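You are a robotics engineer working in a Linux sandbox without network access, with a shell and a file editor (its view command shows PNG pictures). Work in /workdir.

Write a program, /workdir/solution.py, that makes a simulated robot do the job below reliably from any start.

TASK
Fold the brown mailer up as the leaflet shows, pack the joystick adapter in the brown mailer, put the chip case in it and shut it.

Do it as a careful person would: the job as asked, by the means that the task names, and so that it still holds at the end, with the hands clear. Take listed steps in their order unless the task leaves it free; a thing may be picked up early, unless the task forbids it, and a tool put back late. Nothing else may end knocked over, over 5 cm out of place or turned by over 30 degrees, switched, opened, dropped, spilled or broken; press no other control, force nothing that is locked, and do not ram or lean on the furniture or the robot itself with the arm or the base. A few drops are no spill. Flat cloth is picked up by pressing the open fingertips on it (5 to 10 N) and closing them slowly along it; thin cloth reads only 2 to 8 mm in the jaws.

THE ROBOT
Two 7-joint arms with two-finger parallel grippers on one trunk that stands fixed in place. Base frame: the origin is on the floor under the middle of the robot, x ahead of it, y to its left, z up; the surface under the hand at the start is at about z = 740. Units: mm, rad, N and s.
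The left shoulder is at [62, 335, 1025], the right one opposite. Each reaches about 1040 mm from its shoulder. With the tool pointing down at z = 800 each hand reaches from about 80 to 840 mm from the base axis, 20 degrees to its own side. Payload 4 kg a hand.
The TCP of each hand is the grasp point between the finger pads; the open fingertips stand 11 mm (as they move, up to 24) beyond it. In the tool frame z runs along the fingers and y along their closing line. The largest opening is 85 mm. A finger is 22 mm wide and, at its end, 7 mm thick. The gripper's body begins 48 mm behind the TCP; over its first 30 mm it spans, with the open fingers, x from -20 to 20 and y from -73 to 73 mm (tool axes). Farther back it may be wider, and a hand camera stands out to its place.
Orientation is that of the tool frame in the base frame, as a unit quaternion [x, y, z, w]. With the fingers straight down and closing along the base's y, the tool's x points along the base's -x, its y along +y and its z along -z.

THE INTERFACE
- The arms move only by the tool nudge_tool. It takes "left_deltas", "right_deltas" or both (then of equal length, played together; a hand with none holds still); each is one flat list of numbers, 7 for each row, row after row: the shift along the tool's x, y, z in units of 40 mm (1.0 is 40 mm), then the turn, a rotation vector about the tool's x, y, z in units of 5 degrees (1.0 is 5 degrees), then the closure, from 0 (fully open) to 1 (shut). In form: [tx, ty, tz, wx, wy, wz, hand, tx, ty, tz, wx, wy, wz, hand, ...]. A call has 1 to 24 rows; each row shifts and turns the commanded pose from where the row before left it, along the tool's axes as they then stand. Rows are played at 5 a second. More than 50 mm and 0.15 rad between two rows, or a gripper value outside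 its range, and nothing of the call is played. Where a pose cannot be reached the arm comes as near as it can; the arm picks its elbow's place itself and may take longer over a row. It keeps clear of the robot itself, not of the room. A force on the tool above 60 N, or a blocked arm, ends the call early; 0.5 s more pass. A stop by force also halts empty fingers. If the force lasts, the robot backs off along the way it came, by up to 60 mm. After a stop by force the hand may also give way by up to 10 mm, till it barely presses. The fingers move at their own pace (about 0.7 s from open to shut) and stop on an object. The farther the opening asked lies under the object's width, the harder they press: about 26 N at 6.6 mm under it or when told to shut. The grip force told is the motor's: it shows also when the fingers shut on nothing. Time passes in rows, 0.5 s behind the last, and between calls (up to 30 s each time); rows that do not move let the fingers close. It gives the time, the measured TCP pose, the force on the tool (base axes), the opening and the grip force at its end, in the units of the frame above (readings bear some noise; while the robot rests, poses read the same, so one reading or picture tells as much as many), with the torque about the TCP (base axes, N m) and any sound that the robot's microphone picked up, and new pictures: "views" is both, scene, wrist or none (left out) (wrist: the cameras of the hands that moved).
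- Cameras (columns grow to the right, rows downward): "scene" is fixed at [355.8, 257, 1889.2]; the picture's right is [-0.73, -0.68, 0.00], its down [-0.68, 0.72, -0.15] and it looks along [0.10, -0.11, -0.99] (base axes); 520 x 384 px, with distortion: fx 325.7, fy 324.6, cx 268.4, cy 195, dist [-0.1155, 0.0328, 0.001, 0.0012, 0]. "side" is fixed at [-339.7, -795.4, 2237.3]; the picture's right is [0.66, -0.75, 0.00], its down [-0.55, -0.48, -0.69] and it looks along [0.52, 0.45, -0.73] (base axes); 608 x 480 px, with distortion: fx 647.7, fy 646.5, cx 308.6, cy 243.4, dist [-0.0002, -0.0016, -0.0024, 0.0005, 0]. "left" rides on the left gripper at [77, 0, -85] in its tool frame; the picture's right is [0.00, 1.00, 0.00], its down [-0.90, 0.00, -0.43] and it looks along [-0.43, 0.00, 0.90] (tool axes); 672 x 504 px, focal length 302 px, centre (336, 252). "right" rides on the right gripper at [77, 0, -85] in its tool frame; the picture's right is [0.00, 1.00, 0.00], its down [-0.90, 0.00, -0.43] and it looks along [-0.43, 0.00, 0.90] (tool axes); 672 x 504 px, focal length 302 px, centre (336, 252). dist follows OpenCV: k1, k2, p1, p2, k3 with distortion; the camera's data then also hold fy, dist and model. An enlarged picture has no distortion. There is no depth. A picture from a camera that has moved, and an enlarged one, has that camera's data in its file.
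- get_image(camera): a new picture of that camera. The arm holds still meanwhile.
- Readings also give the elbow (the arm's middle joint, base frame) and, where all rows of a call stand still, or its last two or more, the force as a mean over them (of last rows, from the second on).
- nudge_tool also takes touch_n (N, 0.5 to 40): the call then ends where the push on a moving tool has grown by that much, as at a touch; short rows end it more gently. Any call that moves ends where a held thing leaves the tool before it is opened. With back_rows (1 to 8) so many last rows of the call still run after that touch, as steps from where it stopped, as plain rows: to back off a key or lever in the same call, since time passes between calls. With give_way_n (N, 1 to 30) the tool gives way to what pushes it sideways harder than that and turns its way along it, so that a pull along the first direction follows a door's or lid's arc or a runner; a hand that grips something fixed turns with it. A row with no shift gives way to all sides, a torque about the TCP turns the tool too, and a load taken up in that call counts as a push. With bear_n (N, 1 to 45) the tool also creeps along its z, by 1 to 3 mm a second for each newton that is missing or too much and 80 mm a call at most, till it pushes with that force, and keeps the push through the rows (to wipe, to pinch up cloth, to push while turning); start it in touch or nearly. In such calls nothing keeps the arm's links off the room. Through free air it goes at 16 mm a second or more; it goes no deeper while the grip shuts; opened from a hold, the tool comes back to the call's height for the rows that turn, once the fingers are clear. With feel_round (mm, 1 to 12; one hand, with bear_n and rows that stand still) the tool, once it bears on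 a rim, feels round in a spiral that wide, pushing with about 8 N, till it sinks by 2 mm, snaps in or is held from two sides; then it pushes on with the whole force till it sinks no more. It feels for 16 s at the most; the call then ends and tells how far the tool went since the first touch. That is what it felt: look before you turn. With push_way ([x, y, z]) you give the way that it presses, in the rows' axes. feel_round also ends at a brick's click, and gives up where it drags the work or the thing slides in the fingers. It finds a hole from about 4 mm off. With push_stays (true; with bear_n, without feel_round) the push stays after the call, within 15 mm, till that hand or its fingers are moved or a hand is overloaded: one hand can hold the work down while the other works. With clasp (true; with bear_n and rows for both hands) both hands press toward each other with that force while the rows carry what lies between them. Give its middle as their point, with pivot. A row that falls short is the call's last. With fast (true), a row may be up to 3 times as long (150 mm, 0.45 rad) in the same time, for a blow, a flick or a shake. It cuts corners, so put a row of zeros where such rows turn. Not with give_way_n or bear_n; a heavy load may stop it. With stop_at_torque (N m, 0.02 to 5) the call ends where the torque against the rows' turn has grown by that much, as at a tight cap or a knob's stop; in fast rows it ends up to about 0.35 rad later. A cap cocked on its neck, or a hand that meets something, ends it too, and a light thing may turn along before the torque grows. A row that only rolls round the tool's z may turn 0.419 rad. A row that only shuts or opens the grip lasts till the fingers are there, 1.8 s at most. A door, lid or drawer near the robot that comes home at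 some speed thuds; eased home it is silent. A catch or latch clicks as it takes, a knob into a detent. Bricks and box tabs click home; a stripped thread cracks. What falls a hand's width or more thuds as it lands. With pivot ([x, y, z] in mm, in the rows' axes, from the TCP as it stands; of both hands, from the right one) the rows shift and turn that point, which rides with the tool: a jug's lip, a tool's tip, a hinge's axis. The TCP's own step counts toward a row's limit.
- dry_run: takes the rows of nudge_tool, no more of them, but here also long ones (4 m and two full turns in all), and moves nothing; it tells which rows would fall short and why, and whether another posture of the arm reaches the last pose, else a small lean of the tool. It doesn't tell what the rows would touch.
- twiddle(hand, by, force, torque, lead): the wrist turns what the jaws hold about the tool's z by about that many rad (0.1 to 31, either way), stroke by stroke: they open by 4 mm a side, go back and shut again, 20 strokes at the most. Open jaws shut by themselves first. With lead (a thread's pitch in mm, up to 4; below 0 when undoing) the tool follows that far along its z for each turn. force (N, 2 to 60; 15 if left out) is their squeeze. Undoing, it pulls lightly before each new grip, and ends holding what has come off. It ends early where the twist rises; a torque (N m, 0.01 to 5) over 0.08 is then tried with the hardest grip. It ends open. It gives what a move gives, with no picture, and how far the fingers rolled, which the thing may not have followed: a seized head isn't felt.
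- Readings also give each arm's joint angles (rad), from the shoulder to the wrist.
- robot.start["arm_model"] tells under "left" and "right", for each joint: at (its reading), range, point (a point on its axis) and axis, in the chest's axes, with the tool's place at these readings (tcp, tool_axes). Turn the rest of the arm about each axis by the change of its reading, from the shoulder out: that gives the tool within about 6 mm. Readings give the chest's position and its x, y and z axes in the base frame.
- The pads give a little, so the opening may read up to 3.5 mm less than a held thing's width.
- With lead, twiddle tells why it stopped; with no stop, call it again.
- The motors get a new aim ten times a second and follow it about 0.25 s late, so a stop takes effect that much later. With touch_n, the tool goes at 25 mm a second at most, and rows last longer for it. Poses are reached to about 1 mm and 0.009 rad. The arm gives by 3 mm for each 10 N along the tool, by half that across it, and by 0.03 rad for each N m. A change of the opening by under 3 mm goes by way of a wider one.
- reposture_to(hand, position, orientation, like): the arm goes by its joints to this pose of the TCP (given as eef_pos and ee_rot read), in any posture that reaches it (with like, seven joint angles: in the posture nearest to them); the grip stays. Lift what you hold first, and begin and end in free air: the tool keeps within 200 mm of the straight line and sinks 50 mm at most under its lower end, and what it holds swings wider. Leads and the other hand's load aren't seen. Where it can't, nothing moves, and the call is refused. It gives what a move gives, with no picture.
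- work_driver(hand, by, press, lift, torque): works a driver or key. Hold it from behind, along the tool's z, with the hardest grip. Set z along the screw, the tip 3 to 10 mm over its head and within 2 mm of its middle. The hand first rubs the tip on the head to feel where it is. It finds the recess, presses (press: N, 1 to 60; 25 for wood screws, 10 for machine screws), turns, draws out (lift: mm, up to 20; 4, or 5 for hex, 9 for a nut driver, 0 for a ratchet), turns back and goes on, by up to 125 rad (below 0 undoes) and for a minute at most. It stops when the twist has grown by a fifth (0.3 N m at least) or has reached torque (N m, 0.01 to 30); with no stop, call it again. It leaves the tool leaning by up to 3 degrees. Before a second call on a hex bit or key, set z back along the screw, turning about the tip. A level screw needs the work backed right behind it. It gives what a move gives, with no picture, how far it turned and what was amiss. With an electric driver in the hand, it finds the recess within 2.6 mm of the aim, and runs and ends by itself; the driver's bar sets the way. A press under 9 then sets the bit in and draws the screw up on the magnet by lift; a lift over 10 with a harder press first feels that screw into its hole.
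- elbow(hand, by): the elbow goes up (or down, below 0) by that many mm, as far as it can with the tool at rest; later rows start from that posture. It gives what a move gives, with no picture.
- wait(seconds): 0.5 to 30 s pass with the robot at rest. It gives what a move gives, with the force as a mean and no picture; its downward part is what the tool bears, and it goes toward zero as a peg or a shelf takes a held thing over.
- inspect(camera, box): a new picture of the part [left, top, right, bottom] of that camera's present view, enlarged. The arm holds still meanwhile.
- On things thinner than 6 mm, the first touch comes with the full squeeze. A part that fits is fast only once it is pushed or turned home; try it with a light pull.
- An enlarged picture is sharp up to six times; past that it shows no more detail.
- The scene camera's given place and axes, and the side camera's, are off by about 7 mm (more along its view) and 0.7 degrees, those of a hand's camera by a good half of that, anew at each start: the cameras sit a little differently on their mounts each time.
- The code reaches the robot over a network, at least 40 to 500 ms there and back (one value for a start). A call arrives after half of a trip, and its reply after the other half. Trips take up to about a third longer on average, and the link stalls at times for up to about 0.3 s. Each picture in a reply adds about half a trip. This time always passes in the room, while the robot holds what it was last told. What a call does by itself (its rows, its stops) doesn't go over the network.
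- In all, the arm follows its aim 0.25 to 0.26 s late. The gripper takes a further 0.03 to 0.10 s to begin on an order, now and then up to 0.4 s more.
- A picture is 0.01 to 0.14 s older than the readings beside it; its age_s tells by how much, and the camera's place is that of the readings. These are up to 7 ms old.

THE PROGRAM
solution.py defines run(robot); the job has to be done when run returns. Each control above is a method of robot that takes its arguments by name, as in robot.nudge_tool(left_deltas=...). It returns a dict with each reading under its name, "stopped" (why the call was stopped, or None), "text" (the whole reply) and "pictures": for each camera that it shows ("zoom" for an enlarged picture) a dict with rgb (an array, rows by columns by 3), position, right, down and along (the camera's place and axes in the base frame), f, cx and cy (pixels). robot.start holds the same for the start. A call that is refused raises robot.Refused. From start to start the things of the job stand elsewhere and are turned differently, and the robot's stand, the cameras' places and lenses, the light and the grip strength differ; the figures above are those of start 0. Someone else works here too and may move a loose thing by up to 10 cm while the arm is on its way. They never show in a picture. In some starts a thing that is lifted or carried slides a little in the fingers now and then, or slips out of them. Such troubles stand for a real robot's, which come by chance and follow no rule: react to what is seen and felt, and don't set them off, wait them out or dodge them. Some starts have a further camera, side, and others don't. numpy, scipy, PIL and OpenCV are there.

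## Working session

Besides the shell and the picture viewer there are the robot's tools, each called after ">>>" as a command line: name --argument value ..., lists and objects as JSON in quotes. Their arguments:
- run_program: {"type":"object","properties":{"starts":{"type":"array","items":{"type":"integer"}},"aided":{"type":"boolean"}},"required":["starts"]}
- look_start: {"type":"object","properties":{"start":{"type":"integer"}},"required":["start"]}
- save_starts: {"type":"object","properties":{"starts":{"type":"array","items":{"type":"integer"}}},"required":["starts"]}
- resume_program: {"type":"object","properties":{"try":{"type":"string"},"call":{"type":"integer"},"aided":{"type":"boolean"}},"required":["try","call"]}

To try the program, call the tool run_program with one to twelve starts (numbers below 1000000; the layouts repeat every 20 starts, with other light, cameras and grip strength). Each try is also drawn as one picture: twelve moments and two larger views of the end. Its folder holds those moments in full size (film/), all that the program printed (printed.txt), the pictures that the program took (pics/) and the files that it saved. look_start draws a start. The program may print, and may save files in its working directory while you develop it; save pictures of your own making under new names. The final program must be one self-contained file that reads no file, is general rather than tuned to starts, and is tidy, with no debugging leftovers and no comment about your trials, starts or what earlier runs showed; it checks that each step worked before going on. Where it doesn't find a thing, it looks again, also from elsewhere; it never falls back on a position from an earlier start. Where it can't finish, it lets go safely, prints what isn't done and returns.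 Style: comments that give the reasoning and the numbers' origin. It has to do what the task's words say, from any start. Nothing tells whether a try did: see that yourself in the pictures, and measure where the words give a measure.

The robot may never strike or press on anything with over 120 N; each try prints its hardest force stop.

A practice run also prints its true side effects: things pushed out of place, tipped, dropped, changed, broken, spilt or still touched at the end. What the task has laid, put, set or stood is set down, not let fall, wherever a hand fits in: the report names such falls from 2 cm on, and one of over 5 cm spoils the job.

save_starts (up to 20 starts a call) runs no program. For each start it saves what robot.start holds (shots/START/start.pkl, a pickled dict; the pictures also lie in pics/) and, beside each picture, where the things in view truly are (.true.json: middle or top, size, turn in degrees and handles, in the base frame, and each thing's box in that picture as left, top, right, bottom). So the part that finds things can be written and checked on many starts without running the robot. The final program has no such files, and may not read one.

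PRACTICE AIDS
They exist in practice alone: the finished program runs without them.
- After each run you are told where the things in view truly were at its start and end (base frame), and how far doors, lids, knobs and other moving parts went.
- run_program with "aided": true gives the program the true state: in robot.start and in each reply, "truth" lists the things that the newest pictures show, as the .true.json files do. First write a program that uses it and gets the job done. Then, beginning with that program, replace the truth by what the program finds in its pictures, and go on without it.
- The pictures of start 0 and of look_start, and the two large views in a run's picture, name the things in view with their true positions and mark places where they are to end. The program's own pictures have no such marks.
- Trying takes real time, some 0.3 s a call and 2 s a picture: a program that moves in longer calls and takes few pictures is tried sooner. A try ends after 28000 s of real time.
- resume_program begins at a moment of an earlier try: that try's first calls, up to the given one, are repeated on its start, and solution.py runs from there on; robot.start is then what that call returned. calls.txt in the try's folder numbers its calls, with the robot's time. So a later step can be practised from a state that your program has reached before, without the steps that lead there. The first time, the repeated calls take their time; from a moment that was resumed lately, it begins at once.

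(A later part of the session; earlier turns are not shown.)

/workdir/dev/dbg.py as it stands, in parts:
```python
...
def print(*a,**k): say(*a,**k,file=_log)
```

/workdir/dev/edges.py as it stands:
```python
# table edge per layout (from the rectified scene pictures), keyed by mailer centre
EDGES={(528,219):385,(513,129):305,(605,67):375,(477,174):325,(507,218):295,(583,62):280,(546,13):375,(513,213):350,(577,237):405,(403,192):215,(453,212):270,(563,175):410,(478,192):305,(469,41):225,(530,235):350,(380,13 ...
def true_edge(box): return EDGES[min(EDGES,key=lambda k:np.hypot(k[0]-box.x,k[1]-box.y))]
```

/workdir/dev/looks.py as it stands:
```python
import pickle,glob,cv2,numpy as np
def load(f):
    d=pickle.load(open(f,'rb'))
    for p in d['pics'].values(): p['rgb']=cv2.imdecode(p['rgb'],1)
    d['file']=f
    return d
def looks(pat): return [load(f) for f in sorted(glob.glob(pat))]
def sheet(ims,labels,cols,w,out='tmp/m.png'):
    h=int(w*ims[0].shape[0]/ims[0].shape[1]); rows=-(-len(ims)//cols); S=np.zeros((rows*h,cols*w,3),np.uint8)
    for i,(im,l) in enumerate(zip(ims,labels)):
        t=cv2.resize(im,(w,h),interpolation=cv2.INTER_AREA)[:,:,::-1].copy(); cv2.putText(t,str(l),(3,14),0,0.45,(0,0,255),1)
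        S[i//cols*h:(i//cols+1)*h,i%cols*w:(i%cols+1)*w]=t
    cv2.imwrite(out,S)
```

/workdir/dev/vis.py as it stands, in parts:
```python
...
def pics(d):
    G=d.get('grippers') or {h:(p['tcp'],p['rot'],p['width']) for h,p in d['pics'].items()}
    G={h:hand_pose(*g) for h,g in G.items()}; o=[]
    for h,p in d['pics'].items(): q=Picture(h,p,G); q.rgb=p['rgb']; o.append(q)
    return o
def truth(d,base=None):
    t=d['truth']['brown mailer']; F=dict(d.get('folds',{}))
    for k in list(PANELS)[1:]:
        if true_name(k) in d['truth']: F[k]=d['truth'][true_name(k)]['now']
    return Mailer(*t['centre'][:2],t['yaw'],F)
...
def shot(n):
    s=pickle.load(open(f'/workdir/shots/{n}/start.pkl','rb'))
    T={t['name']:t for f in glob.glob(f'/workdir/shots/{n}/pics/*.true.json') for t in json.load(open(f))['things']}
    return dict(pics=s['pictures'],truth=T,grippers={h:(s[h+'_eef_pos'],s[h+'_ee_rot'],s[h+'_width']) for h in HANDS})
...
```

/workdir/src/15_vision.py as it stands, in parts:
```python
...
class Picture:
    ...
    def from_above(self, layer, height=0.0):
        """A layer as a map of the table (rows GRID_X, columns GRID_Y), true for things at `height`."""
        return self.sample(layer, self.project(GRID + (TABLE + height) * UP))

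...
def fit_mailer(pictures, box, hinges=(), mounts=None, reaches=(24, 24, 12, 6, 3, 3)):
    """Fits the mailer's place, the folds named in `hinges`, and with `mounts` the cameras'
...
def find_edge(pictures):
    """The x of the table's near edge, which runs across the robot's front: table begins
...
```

View /workdir/tmp/m.png

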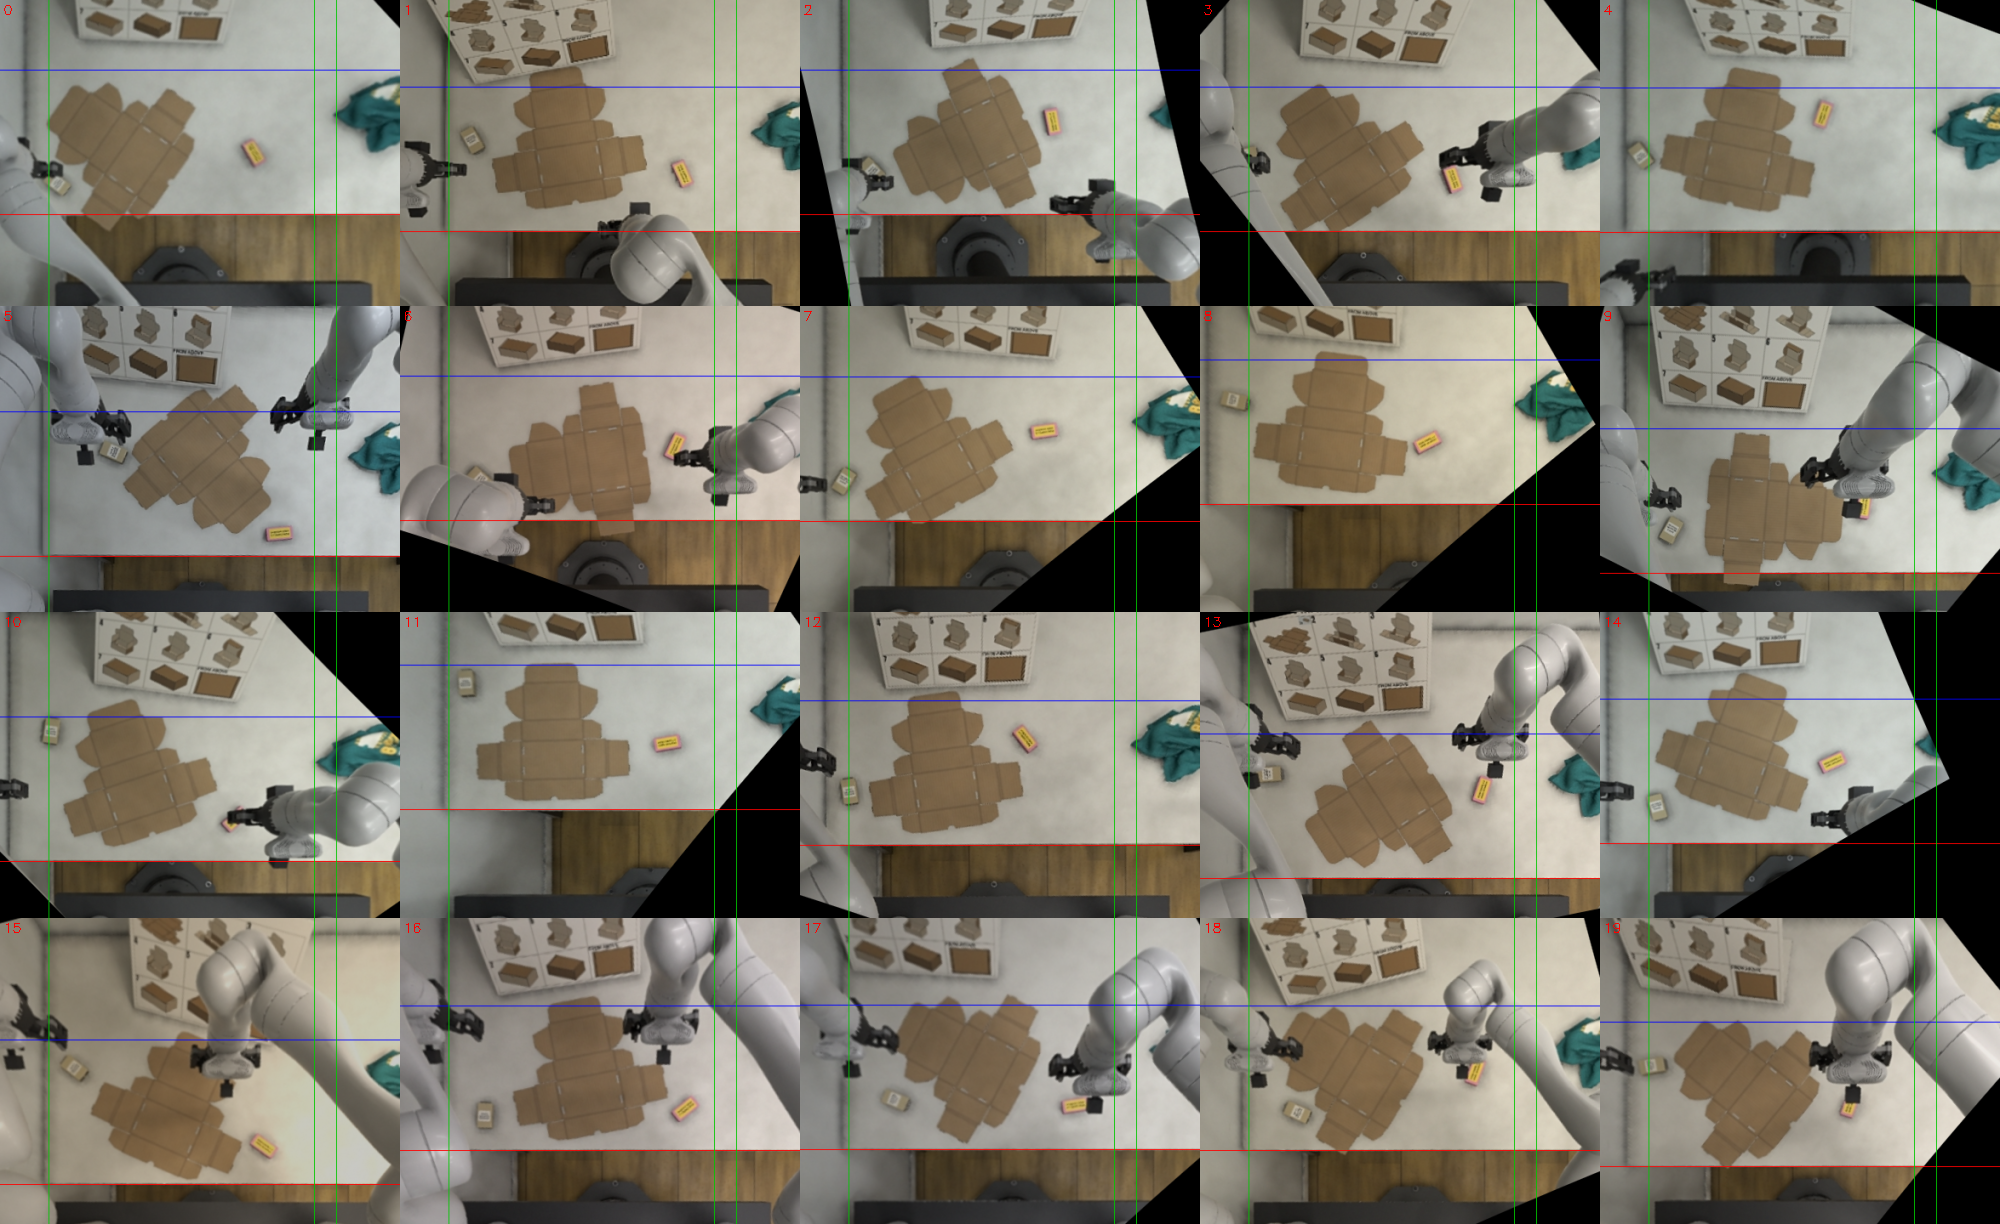

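```bash
cd /workdir && cat > tmp/t7.py <<'E'
exec(open('/workdir/dev/vis.py').read()); exec(open('/workdir/dev/edges.py').read())
ims=[];lab=[];E={}
for n in range(20):
    d=shot(n); P=pics(d); T=truth(d); M={}; b,g=fit_mailer(P,T,mounts=M); e=find_edge([p for p in P if p.camera!='side']); E[(int(T.x),int(T.y))]=int(round((e-15)/50)*50+15)
    t=d['truth']['joystick adapter']; o=[]
    for p in P:
        L=p.from_above(p.light*p.shown); r=(GRID_X>e+30)&(GRID_X<e+400); c=(GRID_Y>440)&(GRID_Y<720)
        A=L[r][:,c]; A=np.where(A>0.2,A,np.nan); prof=np.nan_to_num(np.nanmedian(A,0),nan=0); ridge=np.r_[[0]*6,np.minimum(prof[:-12],prof[12:])-prof[6:-6],[0]*6]*(prof>0)
        if ridge.max()>0.04: o.append((p.camera[:2],int(GRID_Y[c][ridge.argmax()])))
    print(n,t['centre'][:2],t['yaw'],'wall',o)
    if n in(7,12,3,10): p=[p for p in P if p.camera=='left'][0]; ims.append(p.rgb); lab.append(n)
sheet(ims,lab,4,480)
open('dev/edges.py','w').write(f"EDGES={E}\ndef true_edge(box): return EDGES[min(EDGES,key=lambda k:np.hypot(k[0]-box.x,k[1]-box.y))]\n")
E
python3 tmp/t7.py 2>/dev/null
```

```text
0 [461.0, 457.0] 143.0 wall [('sc', 545), ('le', 545), ('si', 547)]
1 [580.0, 409.0] -60.0 wall [('sc', 492), ('ri', 492), ('le', 492), ('si', 497)]
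2 [501.0, 410.0] 134.0 wall [('sc', 500), ('le', 497), ('si', 502)]
3 [535.0, 485.0] 13.0 wall [('le', 550), ('si', 520)]
4 [540.0, 497.0] 127.0 wall [('sc', 550), ('le', 547), ('si', 552)]
5 [564.0, 288.0] 157.0 wall [('sc', 502), ('le', 500), ('si', 502)]
6 [488.0, 382.0] 136.0 wall [('sc', 500), ('le', 500), ('si', 502)]
7 [478.0, 489.0] -122.0 wall [('sc', 550), ('le', 550), ('si', 555)]
8 [716.0, 511.0] -14.0 wall [('sc', 600), ('le', 600), ('si', 605)]
9 [339.0, 412.0] -120.0 wall [('ri', 550), ('le', 547), ('si', 550)]
10 [646.0, 471.0] 82.0 wall [('sc', 597), ('ri', 462), ('le', 597), ('si', 602)]
11 [785.0, 424.0] 94.0 wall [('sc', 495), ('le', 495), ('si', 497)]
12 [472.0, 473.0] 98.0 wall [('sc', 550), ('le', 550), ('si', 552)]
13 [519.0, 412.0] 4.0 wall [('sc', 500), ('le', 500), ('si', 502)]
14 [420.0, 450.0] -75.0 wall [('sc', 597), ('le', 597), ('si', 605)]
15 [553.0, 405.0] 142.0 wall [('sc', 492), ('le', 495), ('si', 497)]
16 [417.0, 369.0] 88.0 wall [('sc', 462), ('le', 495)]
17 [457.0, 336.0] -22.0 wall [('sc', 500), ('le', 497), ('si', 502)]
18 [426.0, 334.0] 156.0 wall [('sc', 500), ('le', 500), ('si', 505)]
19 [557.0, 463.0] 10.0 wall [('sc', 545), ('le', 545), ('si', 550)]
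```

View /workdir/tmp/m.png

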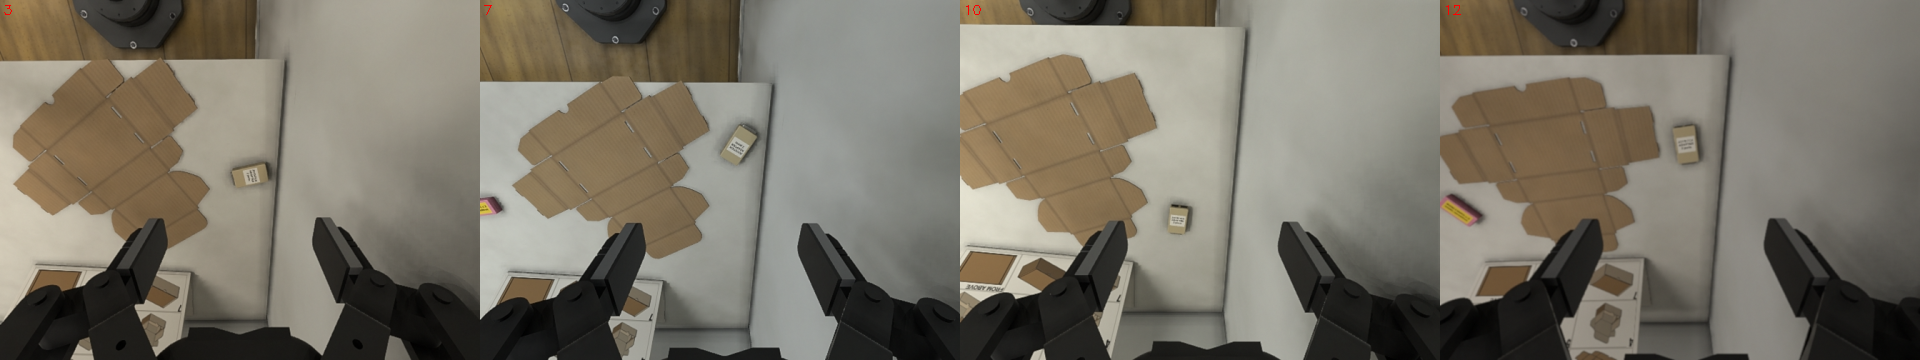

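```bash
cd /workdir && wc -l src/*.py dev/*.py
```

```text
  269 src/10_motion.py
   85 src/12_model.py
  237 src/15_vision.py
   96 src/20_blank.py
  130 src/30_walls.py
  175 src/35_sides.py
   84 src/50_items.py
  107 src/60_lid.py
   28 dev/base0.py
   80 dev/base1.py
   61 dev/dbg.py
    2 dev/edges.py
   75 dev/geo.py
   16 dev/ik.py
   13 dev/looks.py
   16 dev/mont.py
   35 dev/smoke.py
   54 dev/stage0.py
   46 dev/vis.py
 1609 total
```

```bash
cd /workdir && cat src/00*.py src/10_motion.py src/12_model.py
```

```text
import numpy as np
import cv2
from scipy.optimize import least_squares
from scipy.spatial.transform import Rotation

HANDS = ('left', 'right')
OTHER = {'left': 'right', 'right': 'left'}
TABLE = 740.0          # height of the table top in the base frame
OPEN = 85.0            # largest opening of the jaws
EASY_ROLL = {'left': -35.0, 'right': 35.0}     # camera bearing with the last joint in mid range
UP = np.array([0.0, 0.0, 1.0])
GIVE = 0.4             # mm that a stretched arm gives for each newton


class Trouble(Exception):
    """A step did not work and cannot be made good."""


def vec(*parts):
    return np.array(parts, float)


def sin(deg):
    return np.sin(np.radians(deg))


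def cos(deg):
    return np.cos(np.radians(deg))


def wrap(deg):
    return (deg + 180) % 360 - 180


def turn(axis, deg):
    axis = np.asarray(axis, float)
    return Rotation.from_rotvec(axis / np.linalg.norm(axis) * np.radians(deg)).as_matrix()


def attitude(camera, toward=0.0, lean=0.0):
    """Tool axes: fingers down, the hand camera at the bearing `camera`, then the
    wrist leant by `lean` degrees to the bearing `toward`."""
    x = vec(cos(camera), sin(camera), 0)
    upright = np.column_stack([x, np.cross(-UP, x), -UP])
    return turn((-sin(toward), cos(toward), 0), lean) @ upright


def tip_reach(width):
    """How far the fingertips stand beyond the TCP: they swing on links of 57.5 mm,
    from 11 mm when open to 24 mm when shut."""
    return np.sqrt(57.5 ** 2 - (width / 2 - 5.7) ** 2) - 33.2


class Frame:
    """A place on the table and a bearing; z counts from the table top."""

    def __init__(self, x, y, yaw):
        self.x, self.y, self.yaw = float(x), float(y), float(yaw)
        self.origin = vec(x, y, TABLE)
        self.axes = turn(UP, yaw)

    def out(self, point):
        return self.origin + np.asarray(point, float) @ self.axes.T

    def into(self, point):
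        return (np.asarray(point, float) - self.origin) @ self.axes

    def near(self, other, distance, angle):
        return np.hypot(self.x - other.x, self.y - other.y) < distance and abs(wrap(self.yaw - other.yaw)) < angle

    def pose(self, tip, axes, width, pad=0, rows=None):
        """The hand with the point between its fingertips at `tip`, or with `pad` +-1
        the end of the pad on that side of the tool's y."""
        axes = self.axes @ axes
        return Pose(self.out(tip) - axes[:, 1] * pad * width / 2, axes, width, rows)


ROOM = Frame(0, 0, 0)


class Pose:
    """A hand's pose in the base frame, and in how many rows to get there."""

    def __init__(self, tip, axes, width, rows=None):
        self.tip, self.axes, self.width, self.rows = tip, axes, float(width), rows

    @property
    def tcp(self):
        return self.tip - self.axes[:, 2] * tip_reach(self.width)

    def shifted(self, by=(0, 0, 0), width=None, rows=None):
        return Pose(self.tip + by, self.axes, self.width if width is None else width, rows)

    def pressing(self, force, rows=None):
        """The aim that makes the hand press with `force` on something at this pose."""
        return self.shifted(GIVE * force, rows=rows)


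class Arms:
    """Plays paths of poses as rows, and keeps track of what each hand was last told."""

    def __init__(self, robot):
        self.robot = robot
        self.reply = robot.start
        self.aim = {}
        for hand in HANDS:
            width = robot.start[hand + '_width']
            self.resync(hand, OPEN if width > 82 else width)

    def pose(self, hand):
        """The measured pose."""
        axes = Rotation.from_quat(self.reply[hand + '_ee_rot']).as_matrix()
        width = float(np.clip(self.reply[hand + '_width'], 0, OPEN))
        return Pose(self.reply[hand + '_eef_pos'] + axes[:, 2] * tip_reach(width), axes, width)

    def force(self, hand):
        return np.array(self.reply.get(hand + '_mean force', self.reply[hand + '_ft_force']), float)

    def resync(self, hand, width):
        """Rows count from the commanded pose: the measured one plus what the arm gives."""
        now, force = self.pose(hand), self.force(hand)
        aim = Pose(now.tcp + now.axes[:, 2] * tip_reach(width), now.axes, width)
        self.aim[hand] = aim.pressing(-force) if self.loaded(hand) else aim

    def loaded(self, hand):
        return np.linalg.norm(self.force(hand)) > 2.5      # the readings' noise is about 0.6 N

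    def camera_bearing(self, hand):
        """The bearing of the hand camera, unwound by the wrist's last joint."""
        now = self.pose(hand)
        forearm = now.tcp - now.axes[:, 2] * 310 - self.reply[hand + '_elbow']
        joint = np.degrees(self.reply[hand + '_joint angles'][6]) * (1 if hand == 'right' else -1)
        guess = np.degrees(np.arctan2(forearm[1], forearm[0])) + joint
        return guess + wrap(self.split(now.axes)[0] - guess)

    @staticmethod
    def split(axes):
        """The inverse of attitude()."""
        back = -axes[:, 2]
        toward = np.degrees(np.arctan2(back[1], back[0]))
        lean = np.degrees(np.arccos(np.clip(back[2], -1, 1)))
        x = turn((-sin(toward), cos(toward), 0), -lean) @ axes[:, 0]
        return np.degrees(np.arctan2(x[1], x[0])), toward, lean

    def rows(self, start, path, step):
        """Cuts a path into rows within the limits of 50 mm and 0.15 rad."""
        poses = [start]
        for goal in path:
            last = poses[-1]
            twist = Rotation.from_matrix(last.axes.T @ goal.axes).as_rotvec()
            reach = np.linalg.norm(goal.tcp - last.tcp)
            count = max(reach / 46, np.linalg.norm(twist) / 0.145, goal.rows or reach / step, 1)
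            count = int(np.ceil(count - 1e-6))
            for i in range(1, count + 1):
                share = i / count
                # Small changes of the opening go by way of a wider one, so they are made at once.
                steady = abs(goal.width - last.width) / count >= 3.5
                poses.append(Pose(last.tip + (goal.tip - last.tip) * share,
                                  last.axes @ Rotation.from_rotvec(twist * share).as_matrix(),
                                  last.width + (goal.width - last.width) * share if steady else goal.width))
        return poses

    @staticmethod
    def deltas(poses):
        flat = []
        for a, b in zip(poses, poses[1:]):
            flat += list(a.axes.T @ (b.tcp - a.tcp) / 40)
            flat += list(np.degrees(Rotation.from_matrix(a.axes.T @ b.axes).as_rotvec()) / 5)
            flat.append(1 - b.width / OPEN)
        return [float(x) for x in flat]

    def move(self, paths, step=40, **options):
        """Plays the hands' paths together. Returns False if a force or a touch ended it early."""
        poses = {hand: self.rows(self.aim[hand], path, step) for hand, path in paths.items()}
        count = max(map(len, poses.values())) - 1
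        for row in poses.values():
            row += [row[-1]] * (count + 1 - len(row))
        views = options.pop('views', None)
        for first in range(0, count, 24):
            part = {hand: row[first:first + 25] for hand, row in poses.items()}
            if views and first + 24 >= count:
                options['views'] = views
            self.reply = self.robot.nudge_tool(
                **{hand + '_deltas': self.deltas(row) for hand, row in part.items()}, **options)
            for hand, row in part.items():
                self.settle(hand, row[-1], bool(self.reply['stopped']) or 'bear_n' in options)
            if self.reply['stopped']:
                return False
        return True

    def settle(self, hand, aim, unsure):
        """Under load the aim is what was ordered. A free hand counts on from where it
        really is, which also cancels the millimetre or two by which it misses."""
        if unsure or not self.loaded(hand):
            self.resync(hand, aim.width)
        else:
            self.aim[hand] = aim.shifted()

    def press(self, hand, force):
        """Lowers the aim of a hand that touches something till it bears down with `force`."""
        for _ in range(3):
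            missing = force - self.force(hand)[2]
            if abs(missing) < 0.15 * force:
                return
            self.move({hand: [self.aim[hand].pressing(-missing * UP, rows=2)]})

    def wait(self, seconds):
        self.reply = self.robot.wait(seconds=seconds)

    def set_elbow(self, hand, inward=0.0):
        """Swings the elbow, with the tool at rest in free air, to `inward` mm inside the
        upright plane through shoulder and wrist. Rolls and leans carry it outward bit
        by bit, and there is a wall beside the table."""
        model = self.robot.start['arm_model'][hand]
        side = 1 if hand == 'left' else -1

        def chain(angles):
            axes, shift, joints = np.eye(3), np.zeros(3), []
            for point, axis, angle, at in zip(model['point'], model['axis'], angles, model['at']):
                joints.append(axes @ point + shift)
                step = turn(axis, np.degrees(angle - at))
                axes, shift = axes @ step, shift + axes @ (point - step @ point)
            shoulder, elbow, wrist = joints[1], joints[3], joints[5]
            across = np.cross(wrist - shoulder, UP) * side
            return axes @ model['tcp'] + shift, axes, (elbow - shoulder) @ across / np.linalg.norm(across)

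        now = np.array(self.reply[hand + '_joint angles'])
        tcp, axes, offset = chain(now)
        if abs(offset - inward) < 30:
            return

        def error(angles):
            other = chain(angles)
            return np.r_[other[0] - tcp, 300 * Rotation.from_matrix(axes.T @ other[1]).as_rotvec(),
                         0.2 * (other[2] - inward)]

        low, high = np.array(model['range']).T
        like = least_squares(error, np.clip(now, low + 0.11, high - 0.11), bounds=(low + 0.1, high - 0.1)).x
        aim = self.aim[hand]
        try:
            self.reply = self.robot.reposture_to(
                hand=hand, position=aim.tcp.tolist(), like=like.tolist(),
                orientation=Rotation.from_matrix(aim.axes).as_quat().tolist())
        except self.robot.Refused:
            return
        self.settle(hand, aim, False)

    def transit(self, hand, goal, height, bearing=None):
        """A path up to `height`, across and down to `goal`, rolling the wrist the way
        that keeps its last joint off its stops."""
        start = self.aim[hand]
        camera, toward, lean = self.split(goal.axes)
        camera = EASY_ROLL[hand] + wrap(camera - EASY_ROLL[hand]) if bearing is None else bearing
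        camera0, toward0, lean0 = self.split(start.axes)
        camera0 += 360 * round((self.camera_bearing(hand) - camera0) / 360)
        tilt0, tilt1 = lean0 * vec(cos(toward0), sin(toward0)), lean * vec(cos(toward), sin(toward))
        top0 = vec(*start.tip[:2], max(TABLE + height, start.tip[2]))
        top1 = vec(*goal.tip[:2], max(TABLE + height, goal.tip[2]))
        path = [Pose(top0, start.axes, start.width)] if top0[2] > start.tip[2] + 1 else []
        count = int(max(np.linalg.norm(top1 - top0) / 42, 1,
                        np.hypot(camera - camera0, np.linalg.norm(tilt1 - tilt0)) / 7.8) + 0.999)
        for share in np.arange(1, count + 1) / count:
            tilt = tilt0 + (tilt1 - tilt0) * share
            axes = attitude(camera0 + (camera - camera0) * share,
                            np.degrees(np.arctan2(tilt[1], tilt[0])), np.linalg.norm(tilt))
            path.append(Pose(top0 + (top1 - top0) * share, axes, goal.width, 1))
        if top1[2] > goal.tip[2] + 1:
            path.append(goal)
        return path


# ---------------------------------------------------------------- the mailer
# Its frame: u along the length, v toward the lid, from the middle of the floor.
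# Sizes are those of the die-cut blank; hinges lie in the middle of the 3 mm card.
CARD = 3.0
WALL_V = 56.5          # front and back hinges
WALL = 60.0            # height of the front wall
EAR_U = 90.0           # hinges of the ears
WING_U = 82.0          # hinges of the lid's wings
LID_V = 117.5          # hinge of the lid
LID = 109.5            # from there to the hinge of the tuck flap
LID_END = 282.0        # far edge of the tuck flap


def cut_panels():
    """Each panel's parent, its hinge as the nearest point to the middle, and its corners.
    Names with a side (+-1 for +-u) and an end (+1 back, -1 front) are tuples."""
    def whole(half, mirror):
        return np.vstack([half, np.multiply(half[::-1], mirror)])

    panels = {
        'floor': (None, None, whole([(93.3, -WALL_V), (93.3, WALL_V)], (-1, 1))),
        'front': ('floor', (0, -WALL_V), whole([(EAR_U, -WALL_V), (EAR_U, -WALL_V - WALL)], (-1, 1))),
        'back': ('floor', (0, WALL_V), whole([(EAR_U, WALL_V), (EAR_U, LID_V)], (-1, 1))),
        'lid': ('back', (0, LID_V), whole([(WING_U, LID_V), (WING_U, LID_V + LID)], (-1, 1))),
        'tuck': ('lid', (0, LID_V + LID), whole([(77, LID_V + LID), (77, 265), (71, 276), (60, LID_END)], (-1, 1)))}
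    for side in (1, -1):
        for end, wall in ((1, 'back'), (-1, 'front')):
            panels['ear', side, end] = (wall, (side * EAR_U, 0), np.multiply(
                [(EAR_U, 59.5), (141.8, 59.5), (141.8, 100), (115, 114), (EAR_U, 114.5)], (side, end)))
        for name, parent, corners in (
                ('outer', 'floor', whole([(93.3, 57.5), (154.5, 57.5)], (1, -1))),
                ('top', ('outer', side), whole([(154.5, 54), (161, 54)], (1, -1))),
                ('inner', ('top', side), whole([(161, 53.7), (219.7, 51)], (1, -1))),
                ('wing', 'lid', [(WING_U, 118.5), (95, 123.5), (105, 130), (115, 139.5), (125, 152.5), (133.5, 167),
                                 (133.5, 203), (WING_U, 220.5)])):
            panels[name, side] = (parent, (side * corners[0][0], 0), np.multiply(corners, (side, 1)))
    return panels


PANELS = cut_panels()
OUTLINE = np.vstack([corners for _, _, corners in PANELS.values()])


def rim(corners, step=6):
    """Points round a panel on both faces of the card, and the edge's direction at each."""
    points, ways = [], []
    for start, stop in zip(corners, np.roll(corners, -1, 0)):
        length = np.linalg.norm(stop - start)
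        for share in np.linspace(0, 1, int(length / step) + 2):
            points.append([(*(start + (stop - start) * share), face) for face in (0, CARD)])
            ways.append((*((stop - start) / length), 0))
    return np.array(points), np.array(ways)


RIMS = {name: rim(corners) for name, (_, _, corners) in PANELS.items()}


class Mailer(Frame):
    """Where the mailer lies, and by how many degrees each panel is folded up from flat."""

    def __init__(self, x, y, yaw, folds=()):
        super().__init__(x, y, yaw)
        self.folds = {**dict.fromkeys(list(PANELS)[1:], 0.0), **dict(folds)}

    def folded(self, folds):
        return Mailer(self.x, self.y, self.yaw, {**self.folds, **folds})

    def at(self, place):
        return Mailer(place.x, place.y, place.yaw, self.folds)

    def placings(self):
        """For each panel, the turn and the shift that take it from the flat blank to the base frame."""
        placings = {'floor': (self.axes, self.origin)}
        for name, angle in self.folds.items():
            parent, hinge, _ = PANELS[name]
            axes, shift = placings[parent]
            fold, hinge = turn((hinge[1], -hinge[0], 0), angle), vec(*hinge, CARD / 2)
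            placings[name] = axes @ fold, shift + axes @ (hinge - fold @ hinge)
        return placings

    def rims(self):
        return [(RIMS[name][0] @ axes.T + shift, RIMS[name][1] @ axes.T)
                for name, (axes, shift) in self.placings().items()]cat: 'src/00*.py': No such file or directory
```

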